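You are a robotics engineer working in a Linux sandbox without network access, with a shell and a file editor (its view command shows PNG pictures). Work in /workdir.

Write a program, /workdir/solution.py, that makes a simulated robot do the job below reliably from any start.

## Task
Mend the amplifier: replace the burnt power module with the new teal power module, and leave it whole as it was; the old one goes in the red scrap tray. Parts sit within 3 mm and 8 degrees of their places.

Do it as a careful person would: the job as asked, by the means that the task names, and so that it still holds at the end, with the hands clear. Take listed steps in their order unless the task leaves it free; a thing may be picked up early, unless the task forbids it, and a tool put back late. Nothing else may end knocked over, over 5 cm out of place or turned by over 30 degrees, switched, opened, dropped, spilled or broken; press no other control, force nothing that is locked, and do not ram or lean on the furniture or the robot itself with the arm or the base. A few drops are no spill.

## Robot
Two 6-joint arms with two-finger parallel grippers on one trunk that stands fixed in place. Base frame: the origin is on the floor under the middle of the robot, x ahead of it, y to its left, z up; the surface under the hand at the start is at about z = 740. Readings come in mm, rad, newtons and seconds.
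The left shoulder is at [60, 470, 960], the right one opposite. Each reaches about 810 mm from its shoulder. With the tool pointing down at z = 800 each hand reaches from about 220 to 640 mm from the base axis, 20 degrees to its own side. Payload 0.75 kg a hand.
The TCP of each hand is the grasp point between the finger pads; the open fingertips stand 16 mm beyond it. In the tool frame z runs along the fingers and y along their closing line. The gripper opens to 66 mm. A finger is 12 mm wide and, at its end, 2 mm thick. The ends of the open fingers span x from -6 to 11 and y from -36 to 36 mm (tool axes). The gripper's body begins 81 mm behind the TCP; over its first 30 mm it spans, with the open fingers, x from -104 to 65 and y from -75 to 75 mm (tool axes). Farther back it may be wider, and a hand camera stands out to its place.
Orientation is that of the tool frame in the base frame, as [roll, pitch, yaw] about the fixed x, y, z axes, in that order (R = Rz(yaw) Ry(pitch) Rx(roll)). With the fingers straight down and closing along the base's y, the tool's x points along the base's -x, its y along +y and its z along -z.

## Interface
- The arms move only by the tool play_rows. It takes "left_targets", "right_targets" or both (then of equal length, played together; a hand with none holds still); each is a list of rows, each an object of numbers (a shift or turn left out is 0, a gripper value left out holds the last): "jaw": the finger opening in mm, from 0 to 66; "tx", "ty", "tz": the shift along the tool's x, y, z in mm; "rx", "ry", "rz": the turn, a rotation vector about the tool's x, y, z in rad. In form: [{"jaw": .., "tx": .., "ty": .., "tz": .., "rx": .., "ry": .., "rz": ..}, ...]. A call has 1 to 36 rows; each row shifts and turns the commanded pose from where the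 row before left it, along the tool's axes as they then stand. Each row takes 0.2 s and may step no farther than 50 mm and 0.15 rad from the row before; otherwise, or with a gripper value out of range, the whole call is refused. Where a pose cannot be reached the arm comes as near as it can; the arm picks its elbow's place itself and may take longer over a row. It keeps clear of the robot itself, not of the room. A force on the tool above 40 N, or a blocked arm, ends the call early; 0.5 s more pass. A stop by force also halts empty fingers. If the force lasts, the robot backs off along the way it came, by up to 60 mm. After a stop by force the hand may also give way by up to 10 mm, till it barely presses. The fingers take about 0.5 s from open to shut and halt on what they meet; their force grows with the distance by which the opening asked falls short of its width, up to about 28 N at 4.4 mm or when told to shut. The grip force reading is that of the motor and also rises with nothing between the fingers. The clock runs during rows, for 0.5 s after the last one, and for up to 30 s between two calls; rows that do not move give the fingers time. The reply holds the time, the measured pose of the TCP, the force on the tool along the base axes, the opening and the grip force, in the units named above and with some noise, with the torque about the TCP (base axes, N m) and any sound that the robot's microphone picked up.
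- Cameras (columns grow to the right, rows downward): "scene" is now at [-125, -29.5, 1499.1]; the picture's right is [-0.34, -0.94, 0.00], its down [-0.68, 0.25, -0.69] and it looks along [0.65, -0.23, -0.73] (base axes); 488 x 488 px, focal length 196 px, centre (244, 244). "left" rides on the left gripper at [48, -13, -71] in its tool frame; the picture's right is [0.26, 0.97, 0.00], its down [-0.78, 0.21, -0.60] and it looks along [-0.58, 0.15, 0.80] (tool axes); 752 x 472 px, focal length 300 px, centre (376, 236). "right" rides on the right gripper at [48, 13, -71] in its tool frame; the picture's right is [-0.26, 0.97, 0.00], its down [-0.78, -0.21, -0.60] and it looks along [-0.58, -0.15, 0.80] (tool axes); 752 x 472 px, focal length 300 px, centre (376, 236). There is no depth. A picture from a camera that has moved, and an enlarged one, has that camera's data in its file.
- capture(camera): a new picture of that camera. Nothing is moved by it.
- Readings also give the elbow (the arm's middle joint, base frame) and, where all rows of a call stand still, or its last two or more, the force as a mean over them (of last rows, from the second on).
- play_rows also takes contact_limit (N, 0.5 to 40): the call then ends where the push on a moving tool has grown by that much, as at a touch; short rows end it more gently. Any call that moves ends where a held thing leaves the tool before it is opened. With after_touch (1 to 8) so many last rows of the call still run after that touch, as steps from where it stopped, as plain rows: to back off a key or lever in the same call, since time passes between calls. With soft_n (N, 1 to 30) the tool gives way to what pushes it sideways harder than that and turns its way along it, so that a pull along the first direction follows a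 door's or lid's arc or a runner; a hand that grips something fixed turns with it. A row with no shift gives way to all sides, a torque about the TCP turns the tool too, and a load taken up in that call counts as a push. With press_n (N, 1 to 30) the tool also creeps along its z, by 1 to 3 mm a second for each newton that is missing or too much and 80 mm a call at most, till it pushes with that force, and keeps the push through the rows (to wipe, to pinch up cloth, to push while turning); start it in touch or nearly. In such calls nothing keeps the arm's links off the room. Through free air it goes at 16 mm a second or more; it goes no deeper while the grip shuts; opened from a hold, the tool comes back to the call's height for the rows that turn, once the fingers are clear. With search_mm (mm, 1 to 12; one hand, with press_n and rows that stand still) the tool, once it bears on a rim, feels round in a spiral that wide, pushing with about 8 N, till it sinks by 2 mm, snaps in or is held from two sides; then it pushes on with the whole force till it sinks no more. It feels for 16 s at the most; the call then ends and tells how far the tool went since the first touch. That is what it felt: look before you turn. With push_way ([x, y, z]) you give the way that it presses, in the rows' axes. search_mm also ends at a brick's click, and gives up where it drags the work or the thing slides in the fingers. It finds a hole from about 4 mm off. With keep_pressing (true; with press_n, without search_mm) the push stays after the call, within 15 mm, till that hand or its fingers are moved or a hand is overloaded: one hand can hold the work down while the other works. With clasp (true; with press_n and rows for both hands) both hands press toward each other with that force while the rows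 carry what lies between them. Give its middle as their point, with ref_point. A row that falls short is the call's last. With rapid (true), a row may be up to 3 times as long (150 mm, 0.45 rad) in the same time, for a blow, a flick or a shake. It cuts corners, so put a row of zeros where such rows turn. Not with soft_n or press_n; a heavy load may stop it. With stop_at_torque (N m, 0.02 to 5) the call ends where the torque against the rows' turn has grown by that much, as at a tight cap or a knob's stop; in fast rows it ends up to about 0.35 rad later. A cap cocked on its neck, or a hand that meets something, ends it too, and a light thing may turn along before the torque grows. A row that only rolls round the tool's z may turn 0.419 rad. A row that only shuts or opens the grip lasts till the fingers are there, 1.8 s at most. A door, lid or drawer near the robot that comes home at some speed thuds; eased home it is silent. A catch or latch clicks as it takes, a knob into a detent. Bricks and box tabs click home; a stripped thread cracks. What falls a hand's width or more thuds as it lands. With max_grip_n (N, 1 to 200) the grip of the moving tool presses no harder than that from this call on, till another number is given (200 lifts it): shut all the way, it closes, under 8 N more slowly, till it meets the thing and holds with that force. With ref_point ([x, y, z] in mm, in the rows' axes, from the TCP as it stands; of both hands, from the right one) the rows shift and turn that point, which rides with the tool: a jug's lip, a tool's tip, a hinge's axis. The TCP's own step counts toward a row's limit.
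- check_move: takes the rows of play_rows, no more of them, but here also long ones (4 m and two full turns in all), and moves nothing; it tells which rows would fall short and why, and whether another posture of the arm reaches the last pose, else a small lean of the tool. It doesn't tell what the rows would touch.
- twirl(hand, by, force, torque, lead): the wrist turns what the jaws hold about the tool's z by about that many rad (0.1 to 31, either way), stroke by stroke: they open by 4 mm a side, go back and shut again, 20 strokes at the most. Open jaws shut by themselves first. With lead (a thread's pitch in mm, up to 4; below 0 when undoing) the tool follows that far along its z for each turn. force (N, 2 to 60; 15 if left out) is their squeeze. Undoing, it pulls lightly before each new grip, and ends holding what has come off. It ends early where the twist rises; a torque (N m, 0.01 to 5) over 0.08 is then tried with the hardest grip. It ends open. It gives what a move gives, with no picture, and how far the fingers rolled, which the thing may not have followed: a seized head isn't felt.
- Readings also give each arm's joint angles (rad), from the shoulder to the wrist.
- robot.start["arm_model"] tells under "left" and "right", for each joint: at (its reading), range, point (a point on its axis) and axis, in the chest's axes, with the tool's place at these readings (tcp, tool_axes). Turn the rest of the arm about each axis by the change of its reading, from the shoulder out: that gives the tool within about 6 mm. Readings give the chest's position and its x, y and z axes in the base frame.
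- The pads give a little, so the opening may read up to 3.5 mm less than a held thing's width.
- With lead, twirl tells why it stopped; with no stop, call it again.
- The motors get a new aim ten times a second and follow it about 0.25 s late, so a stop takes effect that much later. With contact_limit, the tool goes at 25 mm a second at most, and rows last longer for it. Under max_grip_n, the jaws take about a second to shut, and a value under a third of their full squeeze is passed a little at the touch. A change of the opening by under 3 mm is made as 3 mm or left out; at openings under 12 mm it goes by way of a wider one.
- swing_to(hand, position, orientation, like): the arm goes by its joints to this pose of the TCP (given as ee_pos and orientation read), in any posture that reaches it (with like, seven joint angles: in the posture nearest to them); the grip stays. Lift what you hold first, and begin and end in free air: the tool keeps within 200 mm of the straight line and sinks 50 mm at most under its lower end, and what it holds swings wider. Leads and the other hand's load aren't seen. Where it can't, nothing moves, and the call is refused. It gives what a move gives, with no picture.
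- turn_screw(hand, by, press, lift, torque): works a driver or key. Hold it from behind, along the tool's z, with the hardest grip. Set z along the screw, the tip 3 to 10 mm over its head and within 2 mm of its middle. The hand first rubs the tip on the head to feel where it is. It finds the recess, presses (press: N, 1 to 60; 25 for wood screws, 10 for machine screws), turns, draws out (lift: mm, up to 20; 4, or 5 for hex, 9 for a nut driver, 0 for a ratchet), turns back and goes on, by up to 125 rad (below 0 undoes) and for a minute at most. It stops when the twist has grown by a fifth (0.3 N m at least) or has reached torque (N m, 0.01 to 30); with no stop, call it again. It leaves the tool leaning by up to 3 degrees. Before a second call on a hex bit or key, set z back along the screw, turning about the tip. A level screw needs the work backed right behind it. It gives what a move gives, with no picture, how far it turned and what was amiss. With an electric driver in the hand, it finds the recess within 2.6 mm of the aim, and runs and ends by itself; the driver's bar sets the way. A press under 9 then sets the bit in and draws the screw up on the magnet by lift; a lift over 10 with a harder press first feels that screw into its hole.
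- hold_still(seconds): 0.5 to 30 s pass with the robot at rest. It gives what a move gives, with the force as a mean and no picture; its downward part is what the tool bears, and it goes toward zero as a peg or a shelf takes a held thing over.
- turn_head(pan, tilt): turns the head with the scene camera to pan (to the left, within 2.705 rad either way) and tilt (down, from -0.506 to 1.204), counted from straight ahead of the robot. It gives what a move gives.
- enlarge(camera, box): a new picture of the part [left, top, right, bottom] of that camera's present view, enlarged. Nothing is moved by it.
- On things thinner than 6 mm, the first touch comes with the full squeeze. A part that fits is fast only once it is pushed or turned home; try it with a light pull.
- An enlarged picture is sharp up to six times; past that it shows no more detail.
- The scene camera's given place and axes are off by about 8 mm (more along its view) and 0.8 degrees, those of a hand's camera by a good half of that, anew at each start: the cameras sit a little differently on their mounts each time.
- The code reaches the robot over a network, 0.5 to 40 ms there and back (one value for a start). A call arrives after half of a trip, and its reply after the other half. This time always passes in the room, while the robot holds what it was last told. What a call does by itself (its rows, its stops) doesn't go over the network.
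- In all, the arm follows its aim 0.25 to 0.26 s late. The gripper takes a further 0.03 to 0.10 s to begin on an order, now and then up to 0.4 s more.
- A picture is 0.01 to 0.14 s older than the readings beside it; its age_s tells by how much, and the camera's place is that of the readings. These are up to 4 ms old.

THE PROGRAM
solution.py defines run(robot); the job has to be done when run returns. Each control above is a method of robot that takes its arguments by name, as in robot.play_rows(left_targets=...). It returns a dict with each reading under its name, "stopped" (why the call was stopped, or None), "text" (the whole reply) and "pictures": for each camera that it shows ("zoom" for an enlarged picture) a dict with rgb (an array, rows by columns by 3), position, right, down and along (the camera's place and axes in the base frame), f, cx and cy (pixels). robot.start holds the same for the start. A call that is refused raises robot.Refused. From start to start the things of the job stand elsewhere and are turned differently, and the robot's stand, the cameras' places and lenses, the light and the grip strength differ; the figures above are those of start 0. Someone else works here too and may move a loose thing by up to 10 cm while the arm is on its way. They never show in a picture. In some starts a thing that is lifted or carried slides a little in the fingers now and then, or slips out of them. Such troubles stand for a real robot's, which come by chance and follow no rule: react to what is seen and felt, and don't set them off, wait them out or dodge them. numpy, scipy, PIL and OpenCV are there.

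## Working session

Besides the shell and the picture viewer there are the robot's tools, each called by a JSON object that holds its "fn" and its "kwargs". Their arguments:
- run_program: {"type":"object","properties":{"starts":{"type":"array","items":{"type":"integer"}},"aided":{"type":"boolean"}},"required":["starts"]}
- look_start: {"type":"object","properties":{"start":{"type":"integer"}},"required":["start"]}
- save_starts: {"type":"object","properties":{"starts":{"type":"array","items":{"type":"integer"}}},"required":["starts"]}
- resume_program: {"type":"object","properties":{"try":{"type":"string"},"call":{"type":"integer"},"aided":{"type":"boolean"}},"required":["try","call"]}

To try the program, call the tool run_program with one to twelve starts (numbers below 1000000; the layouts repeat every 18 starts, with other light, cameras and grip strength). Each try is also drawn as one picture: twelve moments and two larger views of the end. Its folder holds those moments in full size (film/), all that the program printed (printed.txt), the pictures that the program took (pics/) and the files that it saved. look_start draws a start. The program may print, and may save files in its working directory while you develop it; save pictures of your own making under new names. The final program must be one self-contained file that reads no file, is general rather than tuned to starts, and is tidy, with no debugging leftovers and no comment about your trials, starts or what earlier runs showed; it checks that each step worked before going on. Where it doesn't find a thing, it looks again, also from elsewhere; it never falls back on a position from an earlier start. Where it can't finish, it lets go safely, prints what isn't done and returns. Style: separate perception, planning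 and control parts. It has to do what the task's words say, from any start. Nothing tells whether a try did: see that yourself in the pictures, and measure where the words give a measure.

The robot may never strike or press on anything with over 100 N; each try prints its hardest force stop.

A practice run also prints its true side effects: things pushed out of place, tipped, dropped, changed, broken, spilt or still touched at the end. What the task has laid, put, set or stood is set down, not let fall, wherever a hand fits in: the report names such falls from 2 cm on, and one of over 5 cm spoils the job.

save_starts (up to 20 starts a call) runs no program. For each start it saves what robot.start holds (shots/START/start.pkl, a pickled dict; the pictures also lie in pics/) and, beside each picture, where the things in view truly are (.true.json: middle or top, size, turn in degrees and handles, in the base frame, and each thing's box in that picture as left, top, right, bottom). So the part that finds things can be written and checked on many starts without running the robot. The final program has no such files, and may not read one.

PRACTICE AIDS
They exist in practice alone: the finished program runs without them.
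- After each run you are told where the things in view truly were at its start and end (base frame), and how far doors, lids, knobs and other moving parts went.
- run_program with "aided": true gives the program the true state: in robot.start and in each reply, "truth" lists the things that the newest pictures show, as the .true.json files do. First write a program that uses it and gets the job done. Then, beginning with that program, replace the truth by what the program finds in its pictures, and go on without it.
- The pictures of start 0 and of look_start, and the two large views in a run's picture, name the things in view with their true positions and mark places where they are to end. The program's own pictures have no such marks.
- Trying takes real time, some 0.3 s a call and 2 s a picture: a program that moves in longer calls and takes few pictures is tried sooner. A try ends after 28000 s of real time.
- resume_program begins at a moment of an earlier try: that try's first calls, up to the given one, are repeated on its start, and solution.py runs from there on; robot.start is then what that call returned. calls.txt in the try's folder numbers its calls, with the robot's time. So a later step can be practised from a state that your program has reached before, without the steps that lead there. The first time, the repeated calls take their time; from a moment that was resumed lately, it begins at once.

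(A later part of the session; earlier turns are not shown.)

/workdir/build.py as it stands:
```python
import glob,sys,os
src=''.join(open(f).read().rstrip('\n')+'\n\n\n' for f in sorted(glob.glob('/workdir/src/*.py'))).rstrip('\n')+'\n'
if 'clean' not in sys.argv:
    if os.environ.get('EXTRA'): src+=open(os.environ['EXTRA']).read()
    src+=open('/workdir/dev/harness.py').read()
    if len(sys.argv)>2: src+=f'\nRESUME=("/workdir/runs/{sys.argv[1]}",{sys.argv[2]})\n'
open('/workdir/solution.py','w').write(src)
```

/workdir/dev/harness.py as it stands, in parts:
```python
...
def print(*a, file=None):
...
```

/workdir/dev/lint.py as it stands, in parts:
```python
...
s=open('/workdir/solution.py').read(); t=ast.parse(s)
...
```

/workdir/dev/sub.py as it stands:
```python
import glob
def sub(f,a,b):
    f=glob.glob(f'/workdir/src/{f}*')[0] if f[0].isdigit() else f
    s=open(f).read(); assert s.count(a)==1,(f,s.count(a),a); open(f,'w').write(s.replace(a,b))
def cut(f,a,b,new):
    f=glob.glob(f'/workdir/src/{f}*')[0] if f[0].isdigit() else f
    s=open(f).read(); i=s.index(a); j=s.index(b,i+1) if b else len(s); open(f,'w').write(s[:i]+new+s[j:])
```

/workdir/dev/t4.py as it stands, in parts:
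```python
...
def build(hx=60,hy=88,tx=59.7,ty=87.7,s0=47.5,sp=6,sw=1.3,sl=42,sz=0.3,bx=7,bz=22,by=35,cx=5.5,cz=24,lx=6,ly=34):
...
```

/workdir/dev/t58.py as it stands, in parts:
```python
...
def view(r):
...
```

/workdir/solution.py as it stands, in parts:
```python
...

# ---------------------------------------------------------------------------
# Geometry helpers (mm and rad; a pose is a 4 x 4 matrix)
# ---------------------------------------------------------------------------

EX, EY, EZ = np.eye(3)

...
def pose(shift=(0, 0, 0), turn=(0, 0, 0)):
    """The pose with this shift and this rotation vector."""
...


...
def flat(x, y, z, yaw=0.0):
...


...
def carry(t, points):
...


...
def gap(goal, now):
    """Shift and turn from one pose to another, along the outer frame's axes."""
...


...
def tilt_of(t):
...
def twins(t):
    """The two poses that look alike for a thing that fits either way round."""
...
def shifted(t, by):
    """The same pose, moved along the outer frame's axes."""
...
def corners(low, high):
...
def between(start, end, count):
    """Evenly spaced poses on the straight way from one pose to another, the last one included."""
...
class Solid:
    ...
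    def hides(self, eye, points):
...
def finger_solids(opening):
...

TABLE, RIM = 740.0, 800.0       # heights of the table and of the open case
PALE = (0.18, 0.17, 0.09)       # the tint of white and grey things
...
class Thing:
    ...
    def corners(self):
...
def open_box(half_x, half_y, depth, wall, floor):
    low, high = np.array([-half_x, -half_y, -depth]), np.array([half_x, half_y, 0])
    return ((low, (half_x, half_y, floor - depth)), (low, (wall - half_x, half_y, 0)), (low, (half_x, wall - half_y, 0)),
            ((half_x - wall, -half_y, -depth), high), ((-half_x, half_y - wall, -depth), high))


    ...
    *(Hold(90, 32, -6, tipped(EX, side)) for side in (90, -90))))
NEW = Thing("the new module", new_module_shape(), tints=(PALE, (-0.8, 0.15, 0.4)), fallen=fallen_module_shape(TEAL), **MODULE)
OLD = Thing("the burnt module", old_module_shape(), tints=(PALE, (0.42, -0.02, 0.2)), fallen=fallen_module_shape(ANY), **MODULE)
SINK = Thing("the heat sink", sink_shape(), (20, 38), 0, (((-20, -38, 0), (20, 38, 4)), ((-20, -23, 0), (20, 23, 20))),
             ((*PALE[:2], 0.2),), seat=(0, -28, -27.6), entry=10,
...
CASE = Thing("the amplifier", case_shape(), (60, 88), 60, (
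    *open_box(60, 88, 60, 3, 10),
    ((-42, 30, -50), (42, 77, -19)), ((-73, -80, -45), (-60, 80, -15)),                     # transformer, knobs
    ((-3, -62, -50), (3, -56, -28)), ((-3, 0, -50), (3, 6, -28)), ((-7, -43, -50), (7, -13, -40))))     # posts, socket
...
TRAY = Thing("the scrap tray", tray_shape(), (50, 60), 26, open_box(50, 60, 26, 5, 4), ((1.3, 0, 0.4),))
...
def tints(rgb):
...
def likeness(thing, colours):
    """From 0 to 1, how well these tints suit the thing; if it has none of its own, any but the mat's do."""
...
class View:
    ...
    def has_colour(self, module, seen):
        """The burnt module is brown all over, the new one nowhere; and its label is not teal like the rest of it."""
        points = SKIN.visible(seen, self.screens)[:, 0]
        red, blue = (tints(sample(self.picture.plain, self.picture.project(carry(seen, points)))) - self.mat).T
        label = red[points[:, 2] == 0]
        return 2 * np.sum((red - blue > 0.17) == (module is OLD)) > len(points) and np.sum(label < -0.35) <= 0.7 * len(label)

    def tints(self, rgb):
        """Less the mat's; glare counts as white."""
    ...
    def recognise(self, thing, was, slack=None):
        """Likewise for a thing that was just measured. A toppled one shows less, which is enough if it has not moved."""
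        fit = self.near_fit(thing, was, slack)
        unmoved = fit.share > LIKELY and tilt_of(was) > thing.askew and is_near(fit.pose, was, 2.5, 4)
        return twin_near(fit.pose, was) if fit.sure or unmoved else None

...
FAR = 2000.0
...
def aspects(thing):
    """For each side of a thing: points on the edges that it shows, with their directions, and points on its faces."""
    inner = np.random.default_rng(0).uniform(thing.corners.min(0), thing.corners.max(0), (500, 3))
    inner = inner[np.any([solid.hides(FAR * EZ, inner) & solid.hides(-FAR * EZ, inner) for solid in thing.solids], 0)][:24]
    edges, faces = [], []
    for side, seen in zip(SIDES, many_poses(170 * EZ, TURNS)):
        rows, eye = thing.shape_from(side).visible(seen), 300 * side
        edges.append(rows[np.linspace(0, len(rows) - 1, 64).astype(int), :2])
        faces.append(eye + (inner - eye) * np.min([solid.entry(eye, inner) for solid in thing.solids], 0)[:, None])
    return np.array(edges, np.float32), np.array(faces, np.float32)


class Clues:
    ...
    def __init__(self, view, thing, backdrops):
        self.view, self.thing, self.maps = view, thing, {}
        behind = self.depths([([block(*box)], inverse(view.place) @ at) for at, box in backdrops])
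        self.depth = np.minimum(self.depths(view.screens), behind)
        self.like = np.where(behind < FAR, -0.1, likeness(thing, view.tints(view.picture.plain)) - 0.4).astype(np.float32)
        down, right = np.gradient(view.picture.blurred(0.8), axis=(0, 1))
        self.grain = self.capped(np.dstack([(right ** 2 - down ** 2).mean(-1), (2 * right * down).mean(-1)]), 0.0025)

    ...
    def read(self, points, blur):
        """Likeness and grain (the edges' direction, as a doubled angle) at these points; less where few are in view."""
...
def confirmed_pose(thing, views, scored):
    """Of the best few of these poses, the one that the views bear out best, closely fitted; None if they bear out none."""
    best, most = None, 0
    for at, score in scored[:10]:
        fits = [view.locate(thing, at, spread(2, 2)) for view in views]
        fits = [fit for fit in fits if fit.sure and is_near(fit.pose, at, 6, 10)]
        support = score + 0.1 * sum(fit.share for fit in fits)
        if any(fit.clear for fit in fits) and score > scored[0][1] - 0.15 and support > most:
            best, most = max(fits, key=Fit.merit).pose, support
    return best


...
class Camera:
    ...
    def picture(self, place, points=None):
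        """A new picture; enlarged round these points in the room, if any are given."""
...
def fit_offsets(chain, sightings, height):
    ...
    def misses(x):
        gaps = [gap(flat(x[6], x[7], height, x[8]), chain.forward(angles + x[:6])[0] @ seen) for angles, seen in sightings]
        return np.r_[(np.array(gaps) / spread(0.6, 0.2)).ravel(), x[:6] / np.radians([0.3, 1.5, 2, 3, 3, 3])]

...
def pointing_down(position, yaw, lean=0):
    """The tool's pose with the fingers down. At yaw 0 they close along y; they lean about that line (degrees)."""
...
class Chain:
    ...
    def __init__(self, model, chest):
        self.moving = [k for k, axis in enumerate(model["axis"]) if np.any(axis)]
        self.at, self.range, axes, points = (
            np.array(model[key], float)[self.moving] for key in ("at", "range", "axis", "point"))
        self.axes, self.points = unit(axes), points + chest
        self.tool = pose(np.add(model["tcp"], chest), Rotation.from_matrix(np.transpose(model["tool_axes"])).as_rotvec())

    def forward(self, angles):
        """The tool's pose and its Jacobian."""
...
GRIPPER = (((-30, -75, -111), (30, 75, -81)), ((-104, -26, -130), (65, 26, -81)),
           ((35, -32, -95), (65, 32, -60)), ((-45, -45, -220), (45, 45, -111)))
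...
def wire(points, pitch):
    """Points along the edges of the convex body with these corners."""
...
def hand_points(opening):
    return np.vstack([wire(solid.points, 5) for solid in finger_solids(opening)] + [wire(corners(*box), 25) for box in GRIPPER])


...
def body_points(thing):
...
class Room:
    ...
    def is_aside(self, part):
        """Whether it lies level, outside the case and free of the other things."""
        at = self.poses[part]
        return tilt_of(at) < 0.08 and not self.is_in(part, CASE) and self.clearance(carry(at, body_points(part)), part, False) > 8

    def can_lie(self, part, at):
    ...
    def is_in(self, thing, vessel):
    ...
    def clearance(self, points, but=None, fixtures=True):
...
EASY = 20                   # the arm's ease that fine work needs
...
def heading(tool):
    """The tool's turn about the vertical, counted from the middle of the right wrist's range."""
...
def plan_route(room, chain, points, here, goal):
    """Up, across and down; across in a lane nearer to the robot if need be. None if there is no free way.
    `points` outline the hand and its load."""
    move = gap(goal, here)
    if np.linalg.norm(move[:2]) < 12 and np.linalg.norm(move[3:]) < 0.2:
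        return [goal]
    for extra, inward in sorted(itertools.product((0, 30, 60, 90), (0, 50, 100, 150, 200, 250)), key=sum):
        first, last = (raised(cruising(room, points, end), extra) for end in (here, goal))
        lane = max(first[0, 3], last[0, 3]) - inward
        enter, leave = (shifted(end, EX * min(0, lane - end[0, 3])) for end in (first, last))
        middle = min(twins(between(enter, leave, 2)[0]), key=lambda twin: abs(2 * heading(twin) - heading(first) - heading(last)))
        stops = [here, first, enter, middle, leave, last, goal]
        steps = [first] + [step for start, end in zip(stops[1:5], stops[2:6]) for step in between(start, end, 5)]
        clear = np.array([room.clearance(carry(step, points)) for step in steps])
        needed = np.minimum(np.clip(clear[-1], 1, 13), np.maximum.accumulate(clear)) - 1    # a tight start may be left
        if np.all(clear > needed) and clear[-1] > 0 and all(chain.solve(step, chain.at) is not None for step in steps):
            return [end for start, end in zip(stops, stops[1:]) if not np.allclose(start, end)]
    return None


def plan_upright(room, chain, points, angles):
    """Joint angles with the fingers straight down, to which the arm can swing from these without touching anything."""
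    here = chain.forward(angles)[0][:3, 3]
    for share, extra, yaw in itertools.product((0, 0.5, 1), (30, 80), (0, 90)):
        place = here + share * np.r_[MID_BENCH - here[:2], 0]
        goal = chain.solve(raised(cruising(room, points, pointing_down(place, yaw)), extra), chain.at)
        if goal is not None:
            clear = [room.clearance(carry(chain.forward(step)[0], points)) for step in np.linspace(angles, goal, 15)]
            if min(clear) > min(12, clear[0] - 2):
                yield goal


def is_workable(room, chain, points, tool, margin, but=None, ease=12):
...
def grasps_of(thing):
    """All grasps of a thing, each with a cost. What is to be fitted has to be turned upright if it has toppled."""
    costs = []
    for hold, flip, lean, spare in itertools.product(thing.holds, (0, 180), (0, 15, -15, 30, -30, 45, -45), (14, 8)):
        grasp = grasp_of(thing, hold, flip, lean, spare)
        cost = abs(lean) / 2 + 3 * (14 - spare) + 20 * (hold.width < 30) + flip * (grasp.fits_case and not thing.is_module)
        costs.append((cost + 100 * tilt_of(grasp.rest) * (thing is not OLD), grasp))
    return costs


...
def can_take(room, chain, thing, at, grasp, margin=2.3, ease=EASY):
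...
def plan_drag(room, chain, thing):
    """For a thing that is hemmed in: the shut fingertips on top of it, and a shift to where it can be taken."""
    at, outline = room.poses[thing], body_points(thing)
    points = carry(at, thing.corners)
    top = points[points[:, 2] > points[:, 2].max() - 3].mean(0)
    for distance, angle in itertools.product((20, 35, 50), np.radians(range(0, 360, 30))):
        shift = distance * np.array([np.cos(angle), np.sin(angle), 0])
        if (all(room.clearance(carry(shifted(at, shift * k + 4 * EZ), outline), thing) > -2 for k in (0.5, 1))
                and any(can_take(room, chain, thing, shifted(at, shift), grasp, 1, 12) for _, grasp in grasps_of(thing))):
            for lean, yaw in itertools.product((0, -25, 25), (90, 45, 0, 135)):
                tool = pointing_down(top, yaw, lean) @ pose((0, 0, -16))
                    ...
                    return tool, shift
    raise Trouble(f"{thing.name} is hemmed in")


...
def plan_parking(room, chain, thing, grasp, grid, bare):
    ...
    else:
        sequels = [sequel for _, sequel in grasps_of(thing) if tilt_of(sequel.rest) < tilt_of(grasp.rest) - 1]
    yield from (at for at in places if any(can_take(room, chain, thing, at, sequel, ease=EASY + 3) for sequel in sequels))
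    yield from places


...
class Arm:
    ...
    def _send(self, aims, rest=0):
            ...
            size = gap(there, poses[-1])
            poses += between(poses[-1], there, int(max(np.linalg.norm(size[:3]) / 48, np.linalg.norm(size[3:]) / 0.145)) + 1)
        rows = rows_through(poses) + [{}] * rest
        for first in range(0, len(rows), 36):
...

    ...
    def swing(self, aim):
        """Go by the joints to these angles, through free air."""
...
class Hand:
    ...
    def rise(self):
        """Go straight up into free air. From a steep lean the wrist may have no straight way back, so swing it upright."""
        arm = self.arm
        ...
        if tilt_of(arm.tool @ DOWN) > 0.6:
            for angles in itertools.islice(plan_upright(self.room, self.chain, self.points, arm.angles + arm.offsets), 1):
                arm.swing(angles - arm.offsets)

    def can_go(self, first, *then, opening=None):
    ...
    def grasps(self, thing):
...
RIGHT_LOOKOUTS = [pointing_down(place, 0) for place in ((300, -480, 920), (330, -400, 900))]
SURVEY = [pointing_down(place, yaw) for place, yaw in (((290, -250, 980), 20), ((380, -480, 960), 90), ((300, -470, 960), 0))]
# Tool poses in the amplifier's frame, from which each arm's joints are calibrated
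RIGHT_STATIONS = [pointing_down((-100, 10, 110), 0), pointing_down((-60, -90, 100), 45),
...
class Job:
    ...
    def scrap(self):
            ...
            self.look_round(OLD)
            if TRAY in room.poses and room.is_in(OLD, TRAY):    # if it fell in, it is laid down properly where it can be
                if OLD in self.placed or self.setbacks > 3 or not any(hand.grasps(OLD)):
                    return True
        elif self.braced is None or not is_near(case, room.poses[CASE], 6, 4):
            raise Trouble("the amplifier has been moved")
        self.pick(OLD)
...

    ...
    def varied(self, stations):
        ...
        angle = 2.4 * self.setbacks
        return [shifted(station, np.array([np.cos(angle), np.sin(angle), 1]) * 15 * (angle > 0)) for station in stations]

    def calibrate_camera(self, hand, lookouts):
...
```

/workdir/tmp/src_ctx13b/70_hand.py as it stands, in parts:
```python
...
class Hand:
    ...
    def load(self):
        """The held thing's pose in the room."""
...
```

```bash
cd /workdir; cat > tmp/ed.py <<'E'
from sub import *
sub('35','''    return ((low, (half_x, half_y, floor - depth)), (low, (wall - half_x, half_y, 0)), (low, (half_x, wall - half_y, 0)),
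''','''    return ((low, (half_x, half_y, floor - depth)),
            (low, (wall - half_x, half_y, 0)), (low, (half_x, wall - half_y, 0)),
''')
sub('35','''(-0.8, 0.15, 0.4)), fallen=''','''(-0.8, 0.15, 0.4)),
            fallen=''')
sub('35','''(0.42, -0.02, 0.2)), fallen=''','''(0.42, -0.02, 0.2)),
            fallen=''')
sub('35','''TABLE, RIM = 740.0''','''# ---------------------------------------------------------------------------
# Perception: the things of the job
# ---------------------------------------------------------------------------

TABLE, RIM = 740.0''')
sub('40','''        return 2 * np.sum((red - blue > 0.17) == (module is OLD)) > len(points) and np.sum(label < -0.35) <= 0.7 * len(label)
''','''        suits = (red - blue > 0.17) == (module is OLD)
        return 2 * np.sum(suits) > len(points) and np.sum(label < -0.35) <= 0.7 * len(label)
''')
sub('40','''Likewise for a thing that was just measured. A toppled one shows less, which is enough if it has not moved.''','''Likewise for a thing just measured. A toppled one shows less, which will do if it has not moved.''')
sub('42','''    inner = inner[np.any([solid.hides(FAR * EZ, inner) & solid.hides(-FAR * EZ, inner) for solid in thing.solids], 0)][:24]
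''','''    within = [solid.hides(FAR * EZ, inner) & solid.hides(-FAR * EZ, inner) for solid in thing.solids]
    inner = inner[np.any(within, 0)][:24]
''')
sub('42','''        self.like = np.where(behind < FAR, -0.1, likeness(thing, view.tints(view.picture.plain)) - 0.4).astype(np.float32)
''','''        like = likeness(thing, view.tints(view.picture.plain)) - 0.4
        self.like = np.where(behind < FAR, -0.1, like).astype(np.float32)
''')
sub('42','''Of the best few of these poses, the one that the views bear out best, closely fitted; None if they bear out none.''','''Of the best few of these poses, the one that the views bear out best, closely fitted; else None.''')
sub('45','''        gaps = [gap(flat(x[6], x[7], height, x[8]), chain.forward(angles + x[:6])[0] @ seen) for angles, seen in sightings]
''','''        at = flat(x[6], x[7], height, x[8])
        gaps = [gap(at, chain.forward(angles + x[:6])[0] @ seen) for angles, seen in sightings]
''')
sub('50','''        self.tool = pose(np.add(model["tcp"], chest), Rotation.from_matrix(np.transpose(model["tool_axes"])).as_rotvec())
''','''        turn = Rotation.from_matrix(np.transpose(model["tool_axes"])).as_rotvec()
        self.tool = pose(np.add(model["tcp"], chest), turn)
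''')
sub('52','''    return np.vstack([wire(solid.points, 5) for solid in finger_solids(opening)] + [wire(corners(*box), 25) for box in GRIPPER])
''','''    fingers = [wire(solid.points, 5) for solid in finger_solids(opening)]
    return np.vstack(fingers + [wire(corners(*box), 25) for box in GRIPPER])
''')
sub('52','''        return tilt_of(at) < 0.08 and not self.is_in(part, CASE) and self.clearance(carry(at, body_points(part)), part, False) > 8
''','''        return (tilt_of(at) < 0.08 and not self.is_in(part, CASE)
                and self.clearance(carry(at, body_points(part)), part, False) > 8)
''')
sub('54','''        middle = min(twins(between(enter, leave, 2)[0]), key=lambda twin: abs(2 * heading(twin) - heading(first) - heading(last)))
''','''        halfway = (heading(first) + heading(last)) / 2
        middle = min(twins(between(enter, leave, 2)[0]), key=lambda twin: abs(heading(twin) - halfway))
''')
sub('54','''        cost = abs(lean) / 2 + 3 * (14 - spare) + 20 * (hold.width < 30) + flip * (grasp.fits_case and not thing.is_module)
''','''        cost = abs(lean) / 2 + 3 * (14 - spare) + 20 * (hold.width < 30)
        cost += flip * (grasp.fits_case and not thing.is_module)
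''')
sub('54','''        if (all(room.clearance(carry(shifted(at, shift * k + 4 * EZ), outline), thing) > -2 for k in (0.5, 1))
                and any(can_take(room, chain, thing, shifted(at, shift), grasp, 1, 12) for _, grasp in grasps_of(thing))):
''','''        there = shifted(at, shift)
        if (all(room.clearance(carry(shifted(at, shift * k + 4 * EZ), outline), thing) > -2 for k in (0.5, 1))
                and any(can_take(room, chain, thing, there, grasp, 1, 12) for _, grasp in grasps_of(thing))):
''')
sub('54','''    yield from (at for at in places if any(can_take(room, chain, thing, at, sequel, ease=EASY + 3) for sequel in sequels))
''','''    yield from (at for at in places
                if any(can_take(room, chain, thing, at, sequel, ease=EASY + 3) for sequel in sequels))
''')
sub('60','''            poses += between(poses[-1], there, int(max(np.linalg.norm(size[:3]) / 48, np.linalg.norm(size[3:]) / 0.145)) + 1)
''','''            count = int(max(np.linalg.norm(size[:3]) / 48, np.linalg.norm(size[3:]) / 0.145)) + 1
            poses += between(poses[-1], there, count)
''')
sub('70','''Go straight up into free air. From a steep lean the wrist may have no straight way back, so swing it upright.''','''Go up into free air. From a steep lean the wrist may have no straight way back, so swing it upright.''')
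sub('70','''            for angles in itertools.islice(plan_upright(self.room, self.chain, self.points, arm.angles + arm.offsets), 1):
                arm.swing(angles - arm.offsets)
''','''            angles = plan_upright(self.room, self.chain, self.points, arm.angles + arm.offsets)
            if angles is not None:
                arm.swing(angles - arm.offsets)
''')
sub('54','''to which the arm can swing from these without touching anything."""''','''to which the arm can swing from these untouched; else None."""''')
sub('54','''                yield goal

''','''                return goal
    return None

''')
sub('80','''SURVEY = [pointing_down(place, yaw) for place, yaw in (((290, -250, 980), 20), ((380, -480, 960), 90), ((300, -470, 960), 0))]
''','''SURVEY = [pointing_down((290, -250, 980), 20), pointing_down((380, -480, 960), 90), pointing_down((300, -470, 960), 0)]
''')
sub('80','''            if TRAY in room.poses and room.is_in(OLD, TRAY):    # if it fell in, it is laid down properly where it can be
                if OLD in self.placed or self.setbacks > 3 or not any(hand.grasps(OLD)):
                    return True
''','''            if TRAY in room.poses and room.is_in(OLD, TRAY):
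                # If it fell in, it is taken up and laid down properly, provided that the fingers get at it.
                if OLD in self.placed or self.setbacks > 3 or not any(hand.grasps(OLD)):
                    return True
''')
sub('80','''        return [shifted(station, np.array([np.cos(angle), np.sin(angle), 1]) * 15 * (angle > 0)) for station in stations]
''','''        aside = np.array([np.cos(angle), np.sin(angle), 1]) * 15 * (angle > 0)
        return [shifted(station, aside) for station in stations]
''')
sub('/workdir/build.py',"open(f).read().rstrip('\\n')","open(f).read().strip('\\n')")
E
PYTHONPATH=$PYTHONPATH:dev:. python3 tmp/ed.py; python3 build.py clean; python3 dev/lint.py; awk 'length>120 {print FILENAME":"FNR": "$0}' src/*.py; grep -n -i "trial\|run [0-9]\|start [0-9]\|debug\|truth\|open(" solution.py; python3 -c "
import importlib.util,time;t=time.time();s=importlib.util.spec_from_file_location('s','solution.py');m=importlib.util.module_from_spec(s);import sys;sys.modules['s']=m;s.loader.exec_module(m);print(time.time()-t)"; cp solution.py tmp/solution_062.py; cp -r src tmp/src_ctx13c
```

```text
2111 lines; >120: 0 >130: 0
0.4019358158111572
```

{"fn": "run_program", "kwargs": {"starts": [238,239,240,241,242,243,244,245,246,247,248,249]}}

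```text
start 238: the program ran to its end; ended at 379 s after 332 calls; force stops 0; side effects: none; picture: runs/062_start238/film.png
truly, at the start (base frame, mm): teal power module middle [288.0, -157.0, 750.0], turned 135.0 degrees; amplifier lid middle [405.0, -30.0, 810.0], turned -90.0 degrees; red scrap tray top [475.0, -300.0, 744.0], turned -90.0 degrees; red scrap tray middle [475.0, -300.0, 753.0], turned -90.0 degrees; amplifier middle [399.0, -30.0, 770.0], turned -90.0 degrees; module carrier middle [335.0, -245.0, 746.0], turned -90.0 degrees; leaflet middle [685.0, -87.0, 873.0], turned -94.0 degrees
truly, at the end (base frame, mm): heat sink middle [406.0, -58.0, 782.0], turned -89.0 degrees; amplifier lid middle [406.0, -30.0, 810.0], turned -89.0 degrees; burnt power module middle [479.0, -293.0, 754.0], turned 90.0 degrees; red scrap tray top [475.0, -300.0, 744.0], turned -90.0 degrees; module carrier middle [335.0, -245.0, 746.0], turned -90.0 degrees; red scrap tray middle [475.0, -300.0, 753.0], turned -90.0 degrees; amplifier middle [400.0, -30.0, 770.0], turned -89.0 degrees
fit the new module: the new module is no longer seen where it was
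The amplifier is mended.

start 239: the program ran to its end; ended at 333 s after 313 calls; force stops 0; side effects: none; picture: runs/062_start239/film.png
truly, at the start (base frame, mm): teal power module middle [283.0, -154.0, 750.0], turned 26.0 degrees; amplifier lid middle [405.0, -30.0, 810.0], turned -90.0 degrees; red scrap tray top [475.0, -300.0, 744.0], turned -90.0 degrees; red scrap tray middle [475.0, -300.0, 753.0], turned -90.0 degrees; module carrier middle [335.0, -245.0, 746.0], turned -90.0 degrees; amplifier middle [399.0, -30.0, 770.0], turned -90.0 degrees; leaflet middle [703.0, -77.0, 873.0], turned -79.0 degrees
truly, at the end (base frame, mm): teal power module middle [406.0, -58.0, 762.0], turned 91.0 degrees; heat sink middle [406.0, -58.0, 782.0], turned -89.0 degrees; amplifier lid middle [406.0, -30.0, 810.0], turned -89.0 degrees; burnt power module middle [478.0, -295.0, 754.0], turned 90.0 degrees; red scrap tray top [475.0, -300.0, 744.0], turned -90.0 degrees; module carrier middle [335.0, -245.0, 746.0], turned -90.0 degrees; red scrap tray middle [475.0, -300.0, 753.0], turned -90.0 degrees; amplifier middle [400.0, -30.0, 770.0], turned -89.0 degrees
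The amplifier is mended.

start 240: the program ran to its end; ended at 329 s after 313 calls; force stops 0; side effects: none; picture: runs/062_start240/film.png
truly, at the start (base frame, mm): teal power module middle [428.0, -198.0, 750.0], turned -10.0 degrees; amplifier lid middle [405.0, -30.0, 810.0], turned -90.0 degrees; red scrap tray top [475.0, -300.0, 744.0], turned -90.0 degrees; amplifier middle [399.0, -30.0, 770.0], turned -90.0 degrees; red scrap tray middle [475.0, -300.0, 753.0], turned -90.0 degrees; module carrier middle [335.0, -245.0, 746.0], turned -90.0 degrees; leaflet middle [721.0, -83.0, 873.0], turned -105.0 degrees
truly, at the end (base frame, mm): heat sink middle [405.0, -58.0, 782.0], turned -90.0 degrees; amplifier lid middle [405.0, -30.0, 810.0], turned -90.0 degrees; burnt power module middle [476.0, -296.0, 754.0], turned 90.0 degrees; red scrap tray top [475.0, -300.0, 744.0], turned -90.0 degrees; module carrier middle [335.0, -245.0, 746.0], turned -90.0 degrees; red scrap tray middle [475.0, -300.0, 753.0], turned -90.0 degrees; amplifier middle [399.0, -30.0, 770.0], turned -90.0 degrees
The amplifier is mended.

start 241: the program ran to its end; ended at 394 s after 364 calls; force stops 0; side effects: none; picture: runs/062_start241/film.png
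truly, at the start (base frame, mm): teal power module middle [340.0, -178.0, 750.0], turned 98.0 degrees; amplifier lid middle [405.0, -30.0, 810.0], turned -90.0 degrees; red scrap tray top [475.0, -300.0, 744.0], turned -90.0 degrees; amplifier middle [399.0, -30.0, 770.0], turned -90.0 degrees; module carrier middle [290.0, -208.0, 746.0], turned -101.0 degrees; red scrap tray middle [475.0, -300.0, 753.0], turned -90.0 degrees; leaflet middle [646.0, -5.0, 873.0], turned -87.0 degrees
truly, at the end (base frame, mm): teal power module middle [408.0, -58.0, 762.0], turned -89.0 degrees; heat sink middle [408.0, -58.0, 782.0], turned -89.0 degrees; amplifier lid middle [407.0, -30.0, 810.0], turned -89.0 degrees; burnt power module middle [475.0, -294.0, 754.0], turned 90.0 degrees; red scrap tray top [476.0, -299.0, 744.0], turned -90.0 degrees; red scrap tray middle [476.0, -299.0, 753.0], turned -90.0 degrees; module carrier middle [290.0, -208.0, 746.0], turned -101.0 degrees; amplifier middle [401.0, -30.0, 770.0], turned -89.0 degrees
The amplifier is mended.

start 242: the program ran to its end; ended at 334 s after 322 calls; force stops 0; side effects: none; picture: runs/062_start242/film.png
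truly, at the start (base frame, mm): teal power module middle [338.0, -309.0, 750.0], turned 79.0 degrees; amplifier lid middle [405.0, -30.0, 810.0], turned -90.0 degrees; red scrap tray top [475.0, -300.0, 744.0], turned -90.0 degrees; amplifier middle [399.0, -30.0, 770.0], turned -90.0 degrees; red scrap tray middle [475.0, -300.0, 753.0], turned -90.0 degrees; module carrier middle [335.0, -245.0, 746.0], turned -90.0 degrees; leaflet middle [627.0, 79.0, 873.0], turned -77.0 degrees
truly, at the end (base frame, mm): teal power module middle [406.0, -59.0, 762.0], turned 91.0 degrees; heat sink middle [406.0, -58.0, 782.0], turned -89.0 degrees; amplifier lid middle [406.0, -30.0, 810.0], turned -89.0 degrees; burnt power module middle [477.0, -295.0, 754.0], turned 90.0 degrees; red scrap tray top [475.0, -300.0, 744.0], turned -90.0 degrees; module carrier middle [335.0, -245.0, 746.0], turned -90.0 degrees; red scrap tray middle [475.0, -300.0, 753.0], turned -90.0 degrees; amplifier middle [400.0, -30.0, 770.0], turned -89.0 degrees
The amplifier is mended.

start 243: the program ran to its end; ended at 406 s after 383 calls; force stops 0; side effects: none; picture: runs/062_start243/film.png
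truly, at the start (base frame, mm): teal power module middle [314.0, -347.0, 750.0], turned 61.0 degrees; amplifier lid middle [355.0, -30.0, 810.0], turned -90.0 degrees; red scrap tray top [425.0, -300.0, 744.0], turned -90.0 degrees; amplifier middle [349.0, -30.0, 770.0], turned -90.0 degrees; red scrap tray middle [425.0, -300.0, 753.0], turned -90.0 degrees; leaflet middle [611.0, 26.0, 873.0], turned -106.0 degrees; module carrier middle [285.0, -245.0, 746.0], turned -90.0 degrees
truly, at the end (base frame, mm): teal power module middle [356.0, -58.0, 762.0], turned 91.0 degrees; heat sink middle [356.0, -58.0, 782.0], turned -89.0 degrees; amplifier lid middle [356.0, -30.0, 810.0], turned -89.0 degrees; burnt power module middle [426.0, -295.0, 754.0], turned 90.0 degrees; red scrap tray top [425.0, -300.0, 744.0], turned -90.0 degrees; red scrap tray middle [425.0, -300.0, 753.0], turned -90.0 degrees; module carrier middle [285.0, -245.0, 746.0], turned -90.0 degrees; amplifier middle [350.0, -30.0, 770.0], turned -89.0 degrees
fit the new module: the new module is no longer seen where it was
refit the heat sink: stopped in row 10 (right hand): the held thing left the tool; the commanded pose is now the measured one
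The amplifier is mended.

start 244: the program ran to its end; ended at 370 s after 338 calls; force stops 0; side effects: none; picture: runs/062_start244/film.png
truly, at the start (base frame, mm): teal power module middle [529.0, -176.0, 750.0], turned -93.0 degrees; amplifier lid middle [455.0, -30.0, 810.0], turned -90.0 degrees; red scrap tray top [525.0, -300.0, 744.0], turned -90.0 degrees; amplifier middle [449.0, -30.0, 770.0], turned -90.0 degrees; module carrier middle [385.0, -245.0, 746.0], turned -90.0 degrees; red scrap tray middle [525.0, -300.0, 753.0], turned -90.0 degrees
truly, at the end (base frame, mm): heat sink middle [457.0, -57.0, 782.0], turned -89.0 degrees; amplifier lid middle [456.0, -29.0, 810.0], turned -89.0 degrees; burnt power module middle [526.0, -294.0, 754.0], turned 90.0 degrees; red scrap tray top [525.0, -300.0, 744.0], turned -90.0 degrees; module carrier middle [385.0, -245.0, 746.0], turned -90.0 degrees; red scrap tray middle [525.0, -300.0, 753.0], turned -90.0 degrees; amplifier middle [450.0, -29.0, 770.0], turned -89.0 degrees
take off the heat sink: stopped in row 7 (right hand): the held thing left the tool; the commanded pose is now the measured one
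The amplifier is mended.

start 245: the program ran to its end; ended at 509 s after 471 calls; force stops 0; side effects: none; picture: runs/062_start245/film.png
truly, at the start (base frame, mm): teal power module middle [281.0, -169.0, 750.0], turned 140.0 degrees; amplifier lid middle [355.0, -30.0, 810.0], turned -90.0 degrees; red scrap tray top [425.0, -300.0, 744.0], turned -90.0 degrees; amplifier middle [349.0, -30.0, 770.0], turned -90.0 degrees; red scrap tray middle [425.0, -300.0, 753.0], turned -90.0 degrees; module carrier middle [285.0, -245.0, 746.0], turned -90.0 degrees; leaflet middle [674.0, -9.0, 873.0], turned -93.0 degrees
truly, at the end (base frame, mm): teal power module middle [356.0, -57.0, 762.0], turned -89.0 degrees; heat sink middle [356.0, -57.0, 782.0], turned -89.0 degrees; amplifier lid middle [356.0, -29.0, 810.0], turned -89.0 degrees; burnt power module middle [426.0, -297.0, 754.0], turned 90.0 degrees; red scrap tray top [425.0, -300.0, 744.0], turned -90.0 degrees; red scrap tray middle [425.0, -300.0, 753.0], turned -90.0 degrees; module carrier middle [285.0, -245.0, 746.0], turned -90.0 degrees; amplifier middle [350.0, -29.0, 770.0], turned -89.0 degrees
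fit the new module: stopped in row 7 (right hand): the held thing left the tool; the commanded pose is now the measured one
The amplifier is mended.

start 246: the program ran to its end; ended at 323 s after 314 calls; force stops 0; side effects: none; picture: runs/062_start246/film.png
truly, at the start (base frame, mm): teal power module middle [289.0, -129.0, 750.0], turned 25.0 degrees; amplifier lid middle [405.0, -30.0, 810.0], turned -90.0 degrees; red scrap tray top [475.0, -300.0, 744.0], turned -90.0 degrees; amplifier middle [399.0, -30.0, 770.0], turned -90.0 degrees; module carrier middle [335.0, -245.0, 746.0], turned -90.0 degrees; leaflet middle [651.0, -81.0, 873.0], turned -93.0 degrees; red scrap tray middle [475.0, -300.0, 753.0], turned -90.0 degrees
truly, at the end (base frame, mm): heat sink middle [406.0, -57.0, 782.0], turned -89.0 degrees; amplifier lid middle [406.0, -29.0, 810.0], turned -89.0 degrees; burnt power module middle [476.0, -296.0, 754.0], turned 90.0 degrees; red scrap tray top [475.0, -300.0, 744.0], turned -90.0 degrees; module carrier middle [335.0, -245.0, 746.0], turned -90.0 degrees; red scrap tray middle [475.0, -300.0, 753.0], turned -90.0 degrees; amplifier middle [400.0, -29.0, 770.0], turned -89.0 degrees
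The amplifier is mended.

start 247: the program ran to its end; ended at 364 s after 325 calls; force stops 0; side effects: none; picture: runs/062_start247/film.png
truly, at the start (base frame, mm): teal power module middle [397.0, -172.0, 752.0], turned 54.0 degrees; amplifier lid middle [455.0, -30.0, 810.0], turned -90.0 degrees; red scrap tray top [525.0, -300.0, 744.0], turned -90.0 degrees; amplifier middle [449.0, -30.0, 770.0], turned -90.0 degrees; red scrap tray middle [525.0, -300.0, 753.0], turned -90.0 degrees; module carrier middle [362.0, -219.0, 746.0], turned -88.0 degrees; leaflet middle [756.0, -119.0, 873.0], turned -98.0 degrees
truly, at the end (base frame, mm): teal power module middle [456.0, -59.0, 762.0], turned 90.0 degrees; heat sink middle [456.0, -59.0, 782.0], turned -89.0 degrees; amplifier lid middle [455.0, -31.0, 810.0], turned -90.0 degrees; burnt power module middle [530.0, -295.0, 754.0], turned 90.0 degrees; red scrap tray top [526.0, -300.0, 744.0], turned -90.0 degrees; module carrier middle [361.0, -220.0, 746.0], turned -87.0 degrees; red scrap tray middle [526.0, -300.0, 753.0], turned -90.0 degrees; amplifier middle [449.0, -31.0, 770.0], turned -90.0 degrees
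The amplifier is mended.

start 248: the program ran to its end; ended at 340 s after 317 calls; force stops 0; side effects: none; picture: runs/062_start248/film.png
truly, at the start (base frame, mm): teal power module middle [296.0, -160.0, 750.0], turned -111.0 degrees; amplifier lid middle [405.0, -30.0, 810.0], turned -90.0 degrees; red scrap tray top [475.0, -300.0, 744.0], turned -90.0 degrees; amplifier middle [399.0, -30.0, 770.0], turned -90.0 degrees; leaflet middle [647.0, 88.0, 873.0], turned -77.0 degrees; red scrap tray middle [475.0, -300.0, 753.0], turned -90.0 degrees; module carrier middle [335.0, -245.0, 746.0], turned -90.0 degrees
truly, at the end (base frame, mm): heat sink middle [408.0, -58.0, 782.0], turned -88.0 degrees; amplifier lid middle [407.0, -30.0, 810.0], turned -89.0 degrees; burnt power module middle [477.0, -296.0, 754.0], turned 90.0 degrees; red scrap tray top [475.0, -300.0, 744.0], turned -90.0 degrees; module carrier middle [335.0, -245.0, 746.0], turned -90.0 degrees; red scrap tray middle [475.0, -300.0, 753.0], turned -90.0 degrees; amplifier middle [401.0, -30.0, 770.0], turned -88.0 degrees
The amplifier is mended.

start 249: the program ran to its end; ended at 362 s after 338 calls; force stops 0; side effects: none; picture: runs/062_start249/film.png
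truly, at the start (base frame, mm): teal power module middle [414.0, -169.0, 750.0], turned 96.0 degrees; amplifier lid middle [455.0, -30.0, 810.0], turned -90.0 degrees; red scrap tray top [525.0, -300.0, 744.0], turned -90.0 degrees; module carrier middle [385.0, -245.0, 746.0], turned -90.0 degrees; amplifier middle [449.0, -30.0, 770.0], turned -90.0 degrees; red scrap tray middle [525.0, -300.0, 753.0], turned -90.0 degrees; leaflet middle [664.0, 14.0, 873.0], turned -82.0 degrees
truly, at the end (base frame, mm): heat sink middle [456.0, -58.0, 782.0], turned -90.0 degrees; amplifier lid middle [456.0, -30.0, 810.0], turned -90.0 degrees; burnt power module middle [536.0, -297.0, 754.0], turned 90.0 degrees; red scrap tray top [525.0, -300.0, 744.0], turned -90.0 degrees; module carrier middle [385.0, -245.0, 746.0], turned -90.0 degrees; red scrap tray middle [525.0, -300.0, 753.0], turned -90.0 degrees; amplifier middle [450.0, -30.0, 770.0], turned -90.0 degrees
The amplifier is mended.
```

```bash
cd /workdir; ls runs/062_start238/ runs/062_start238/pics | head -20; ls runs/062_start238/pics | tail -30 | tr '\n' ' '; tail -5 runs/062_start238/calls.txt
```

```text
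runs/062_start238/:
calls.txt
film
film.png
pics
printed.txt
solution.py

runs/062_start238/pics:
000_left.json
000_left.png
000_right.json
000_right.png
000_scene.json
000_scene.png
006_zoom.json
006_zoom.png
009_right.json
009_right.png
011_right.json
286_zoom.json 286_zoom.png 291_zoom.json 291_zoom.png 292_right.json 292_right.png 297_zoom.json 297_zoom.png 318_right.json 318_right.png 319_zoom.json 319_zoom.png 322_right.json 322_right.png 325_right.json 325_right.png 329_right.json 329_right.png 333_right.json 333_right.png 339_right.json 339_right.png 344_right.json 344_right.png 348_right.json 348_right.png 352_right.json 352_right.png 366_right.json 366_right.png 328 372.7 s capture
329 373.9 s play_rows
330 374.7 s swing_to
331 375.6 s play_rows
332 379.3 s play_rows
```

View /workdir/runs/062_start244/film.png

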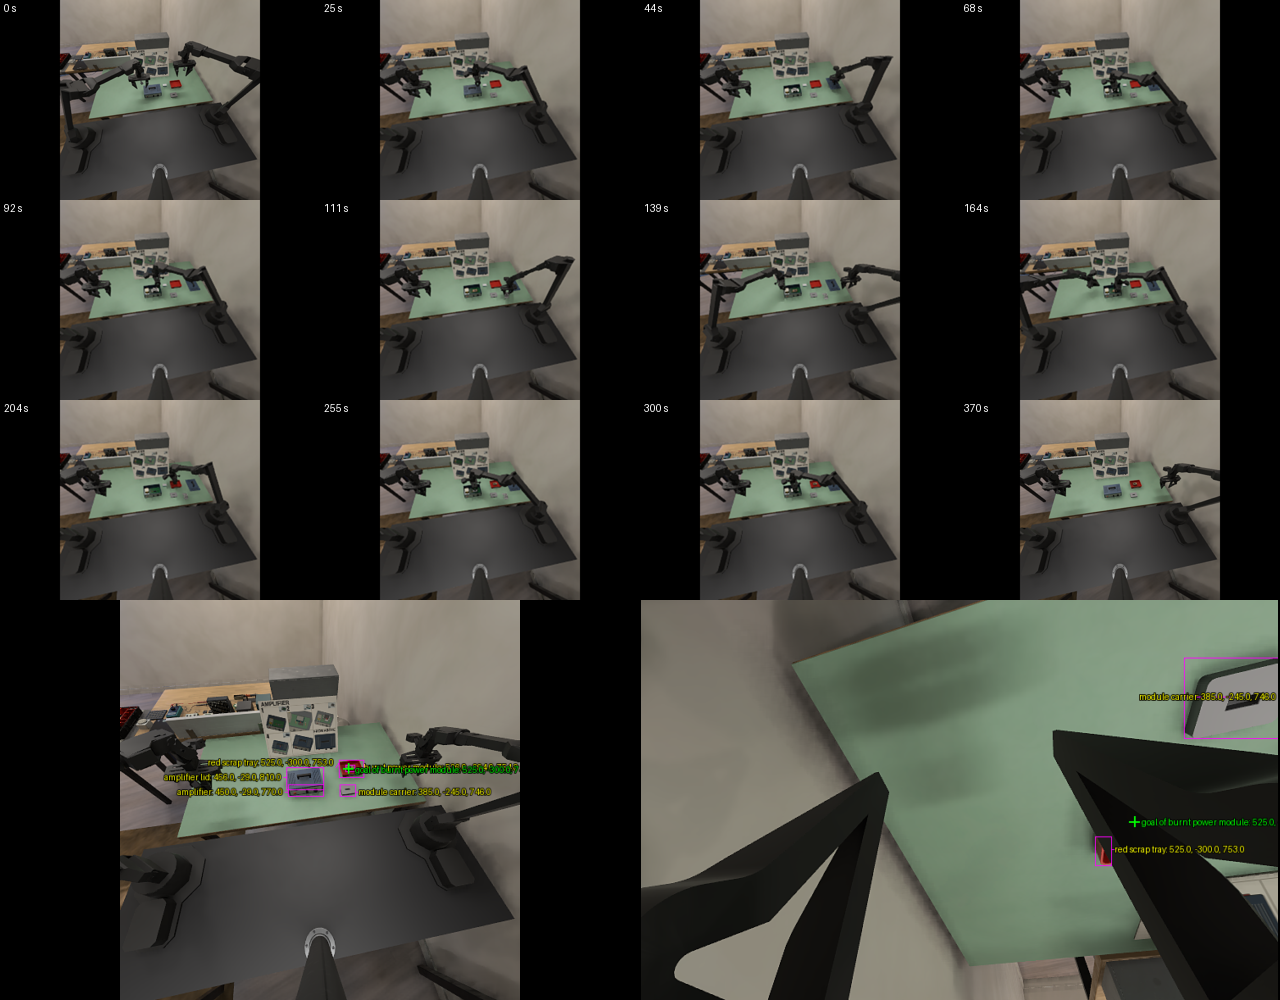

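```bash
cd /workdir; cat > dev/sheet.py <<'E'
import glob,sys,json,cv2,numpy as np
tiles=[]
for d in sorted(glob.glob(f'runs/{sys.argv[1]}_start*')):
    best=None
    for f in sorted(glob.glob(d+'/pics/*_zoom.png')):
        j=json.load(open(f[:-3]+'json'))
        if j['position'][2]>1200: continue
        im=cv2.imread(f); l=np.log(im.astype(np.float32)+8)
        teal=((l[...,2]-l[...,1]<-0.6)&(l[...,0]-l[...,1]>-0.2)).mean()
        if teal>0.006: best=f
    im=cv2.resize(cv2.imread(best),(320,200),interpolation=cv2.INTER_AREA)
    cv2.putText(im,d[-6:].lstrip('start')+' '+best.split('/')[-1][:3],(4,16),0,0.55,(0,255,255),2); tiles.append(im)
while len(tiles)%4: tiles.append(0*tiles[0])
cv2.imwrite('tmp/sheet.png',np.vstack([np.hstack(tiles[k:k+4]) for k in range(0,len(tiles),4)]))
E
python3 dev/sheet.py 062
```

```text
(no output)
```

View /workdir/tmp/sheet.png

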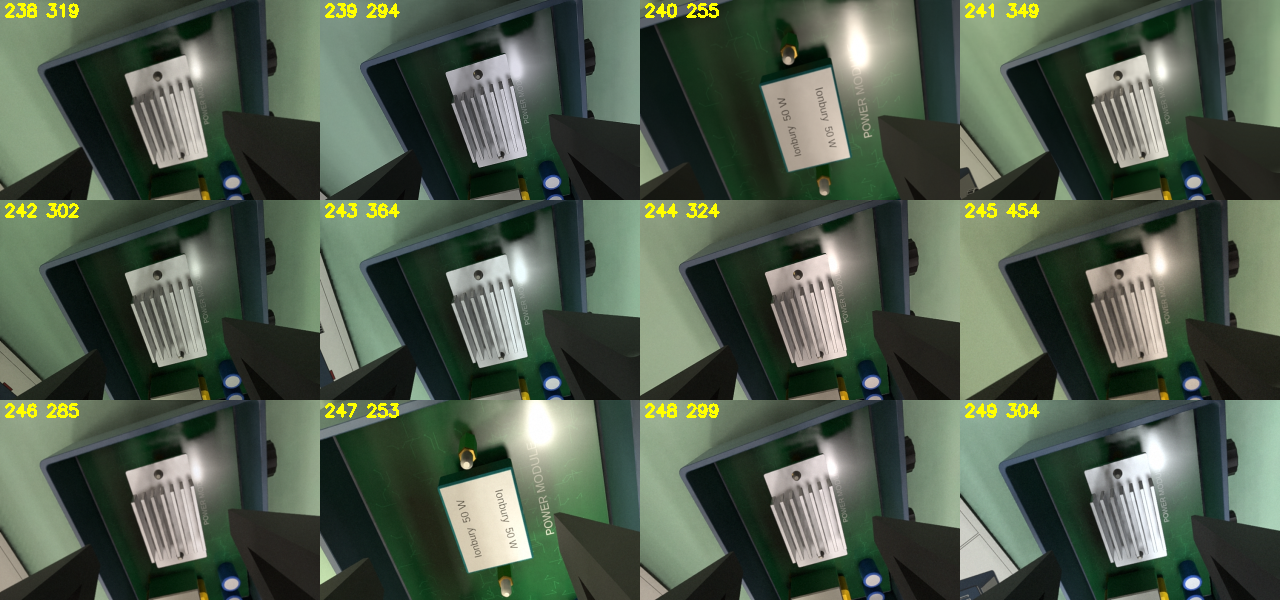

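```bash
cd /workdir; python3 - <<'E'
import json
for f in ('062_start240/pics/255','062_start247/pics/253','062_start238/pics/319','062_start239/pics/294'): print(json.load(open(f'runs/{f}_zoom.json'))['f'])
E
sed -i "s/if j\['position'\]\[2\]>1200: continue/if j['position'][2]>1200 or j['position'][1]<-190 or not j['f']>float(sys.argv[2]): continue/; s/teal>0.006/teal>0.002/" dev/sheet.py; python3 dev/sheet.py 062 600
```

```text
977.5
1026.5
576.1
616.3
```

View /workdir/tmp/sheet.png

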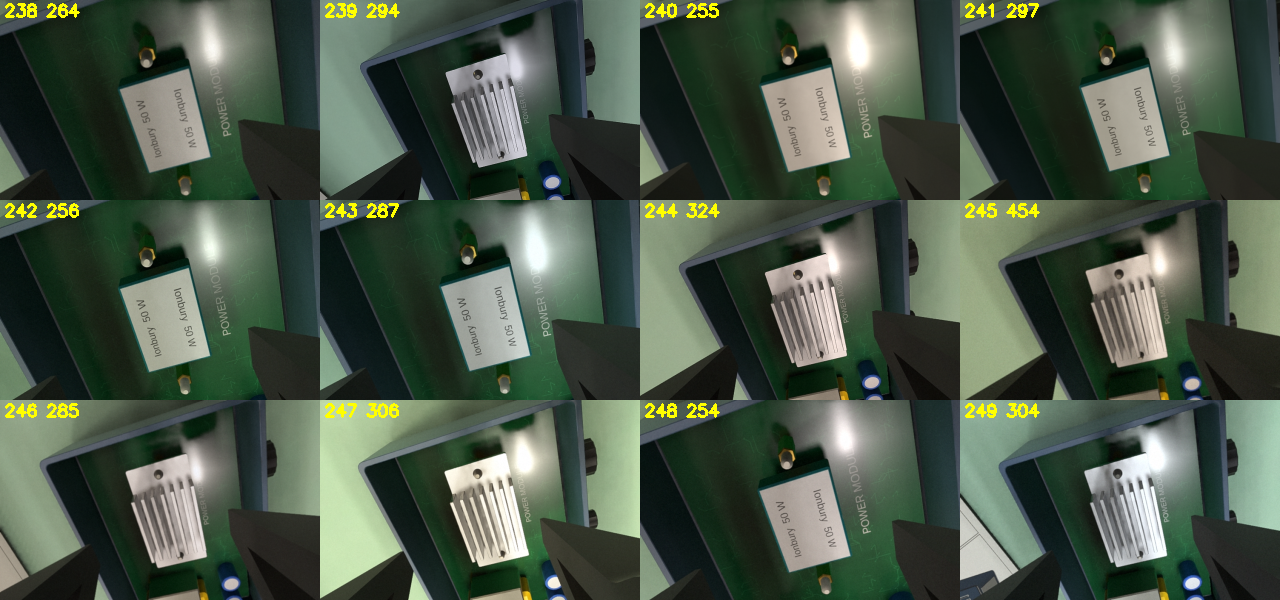

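```bash
cd /workdir; python3 dev/sheet.py 062 800
```

```text
(no output)
```

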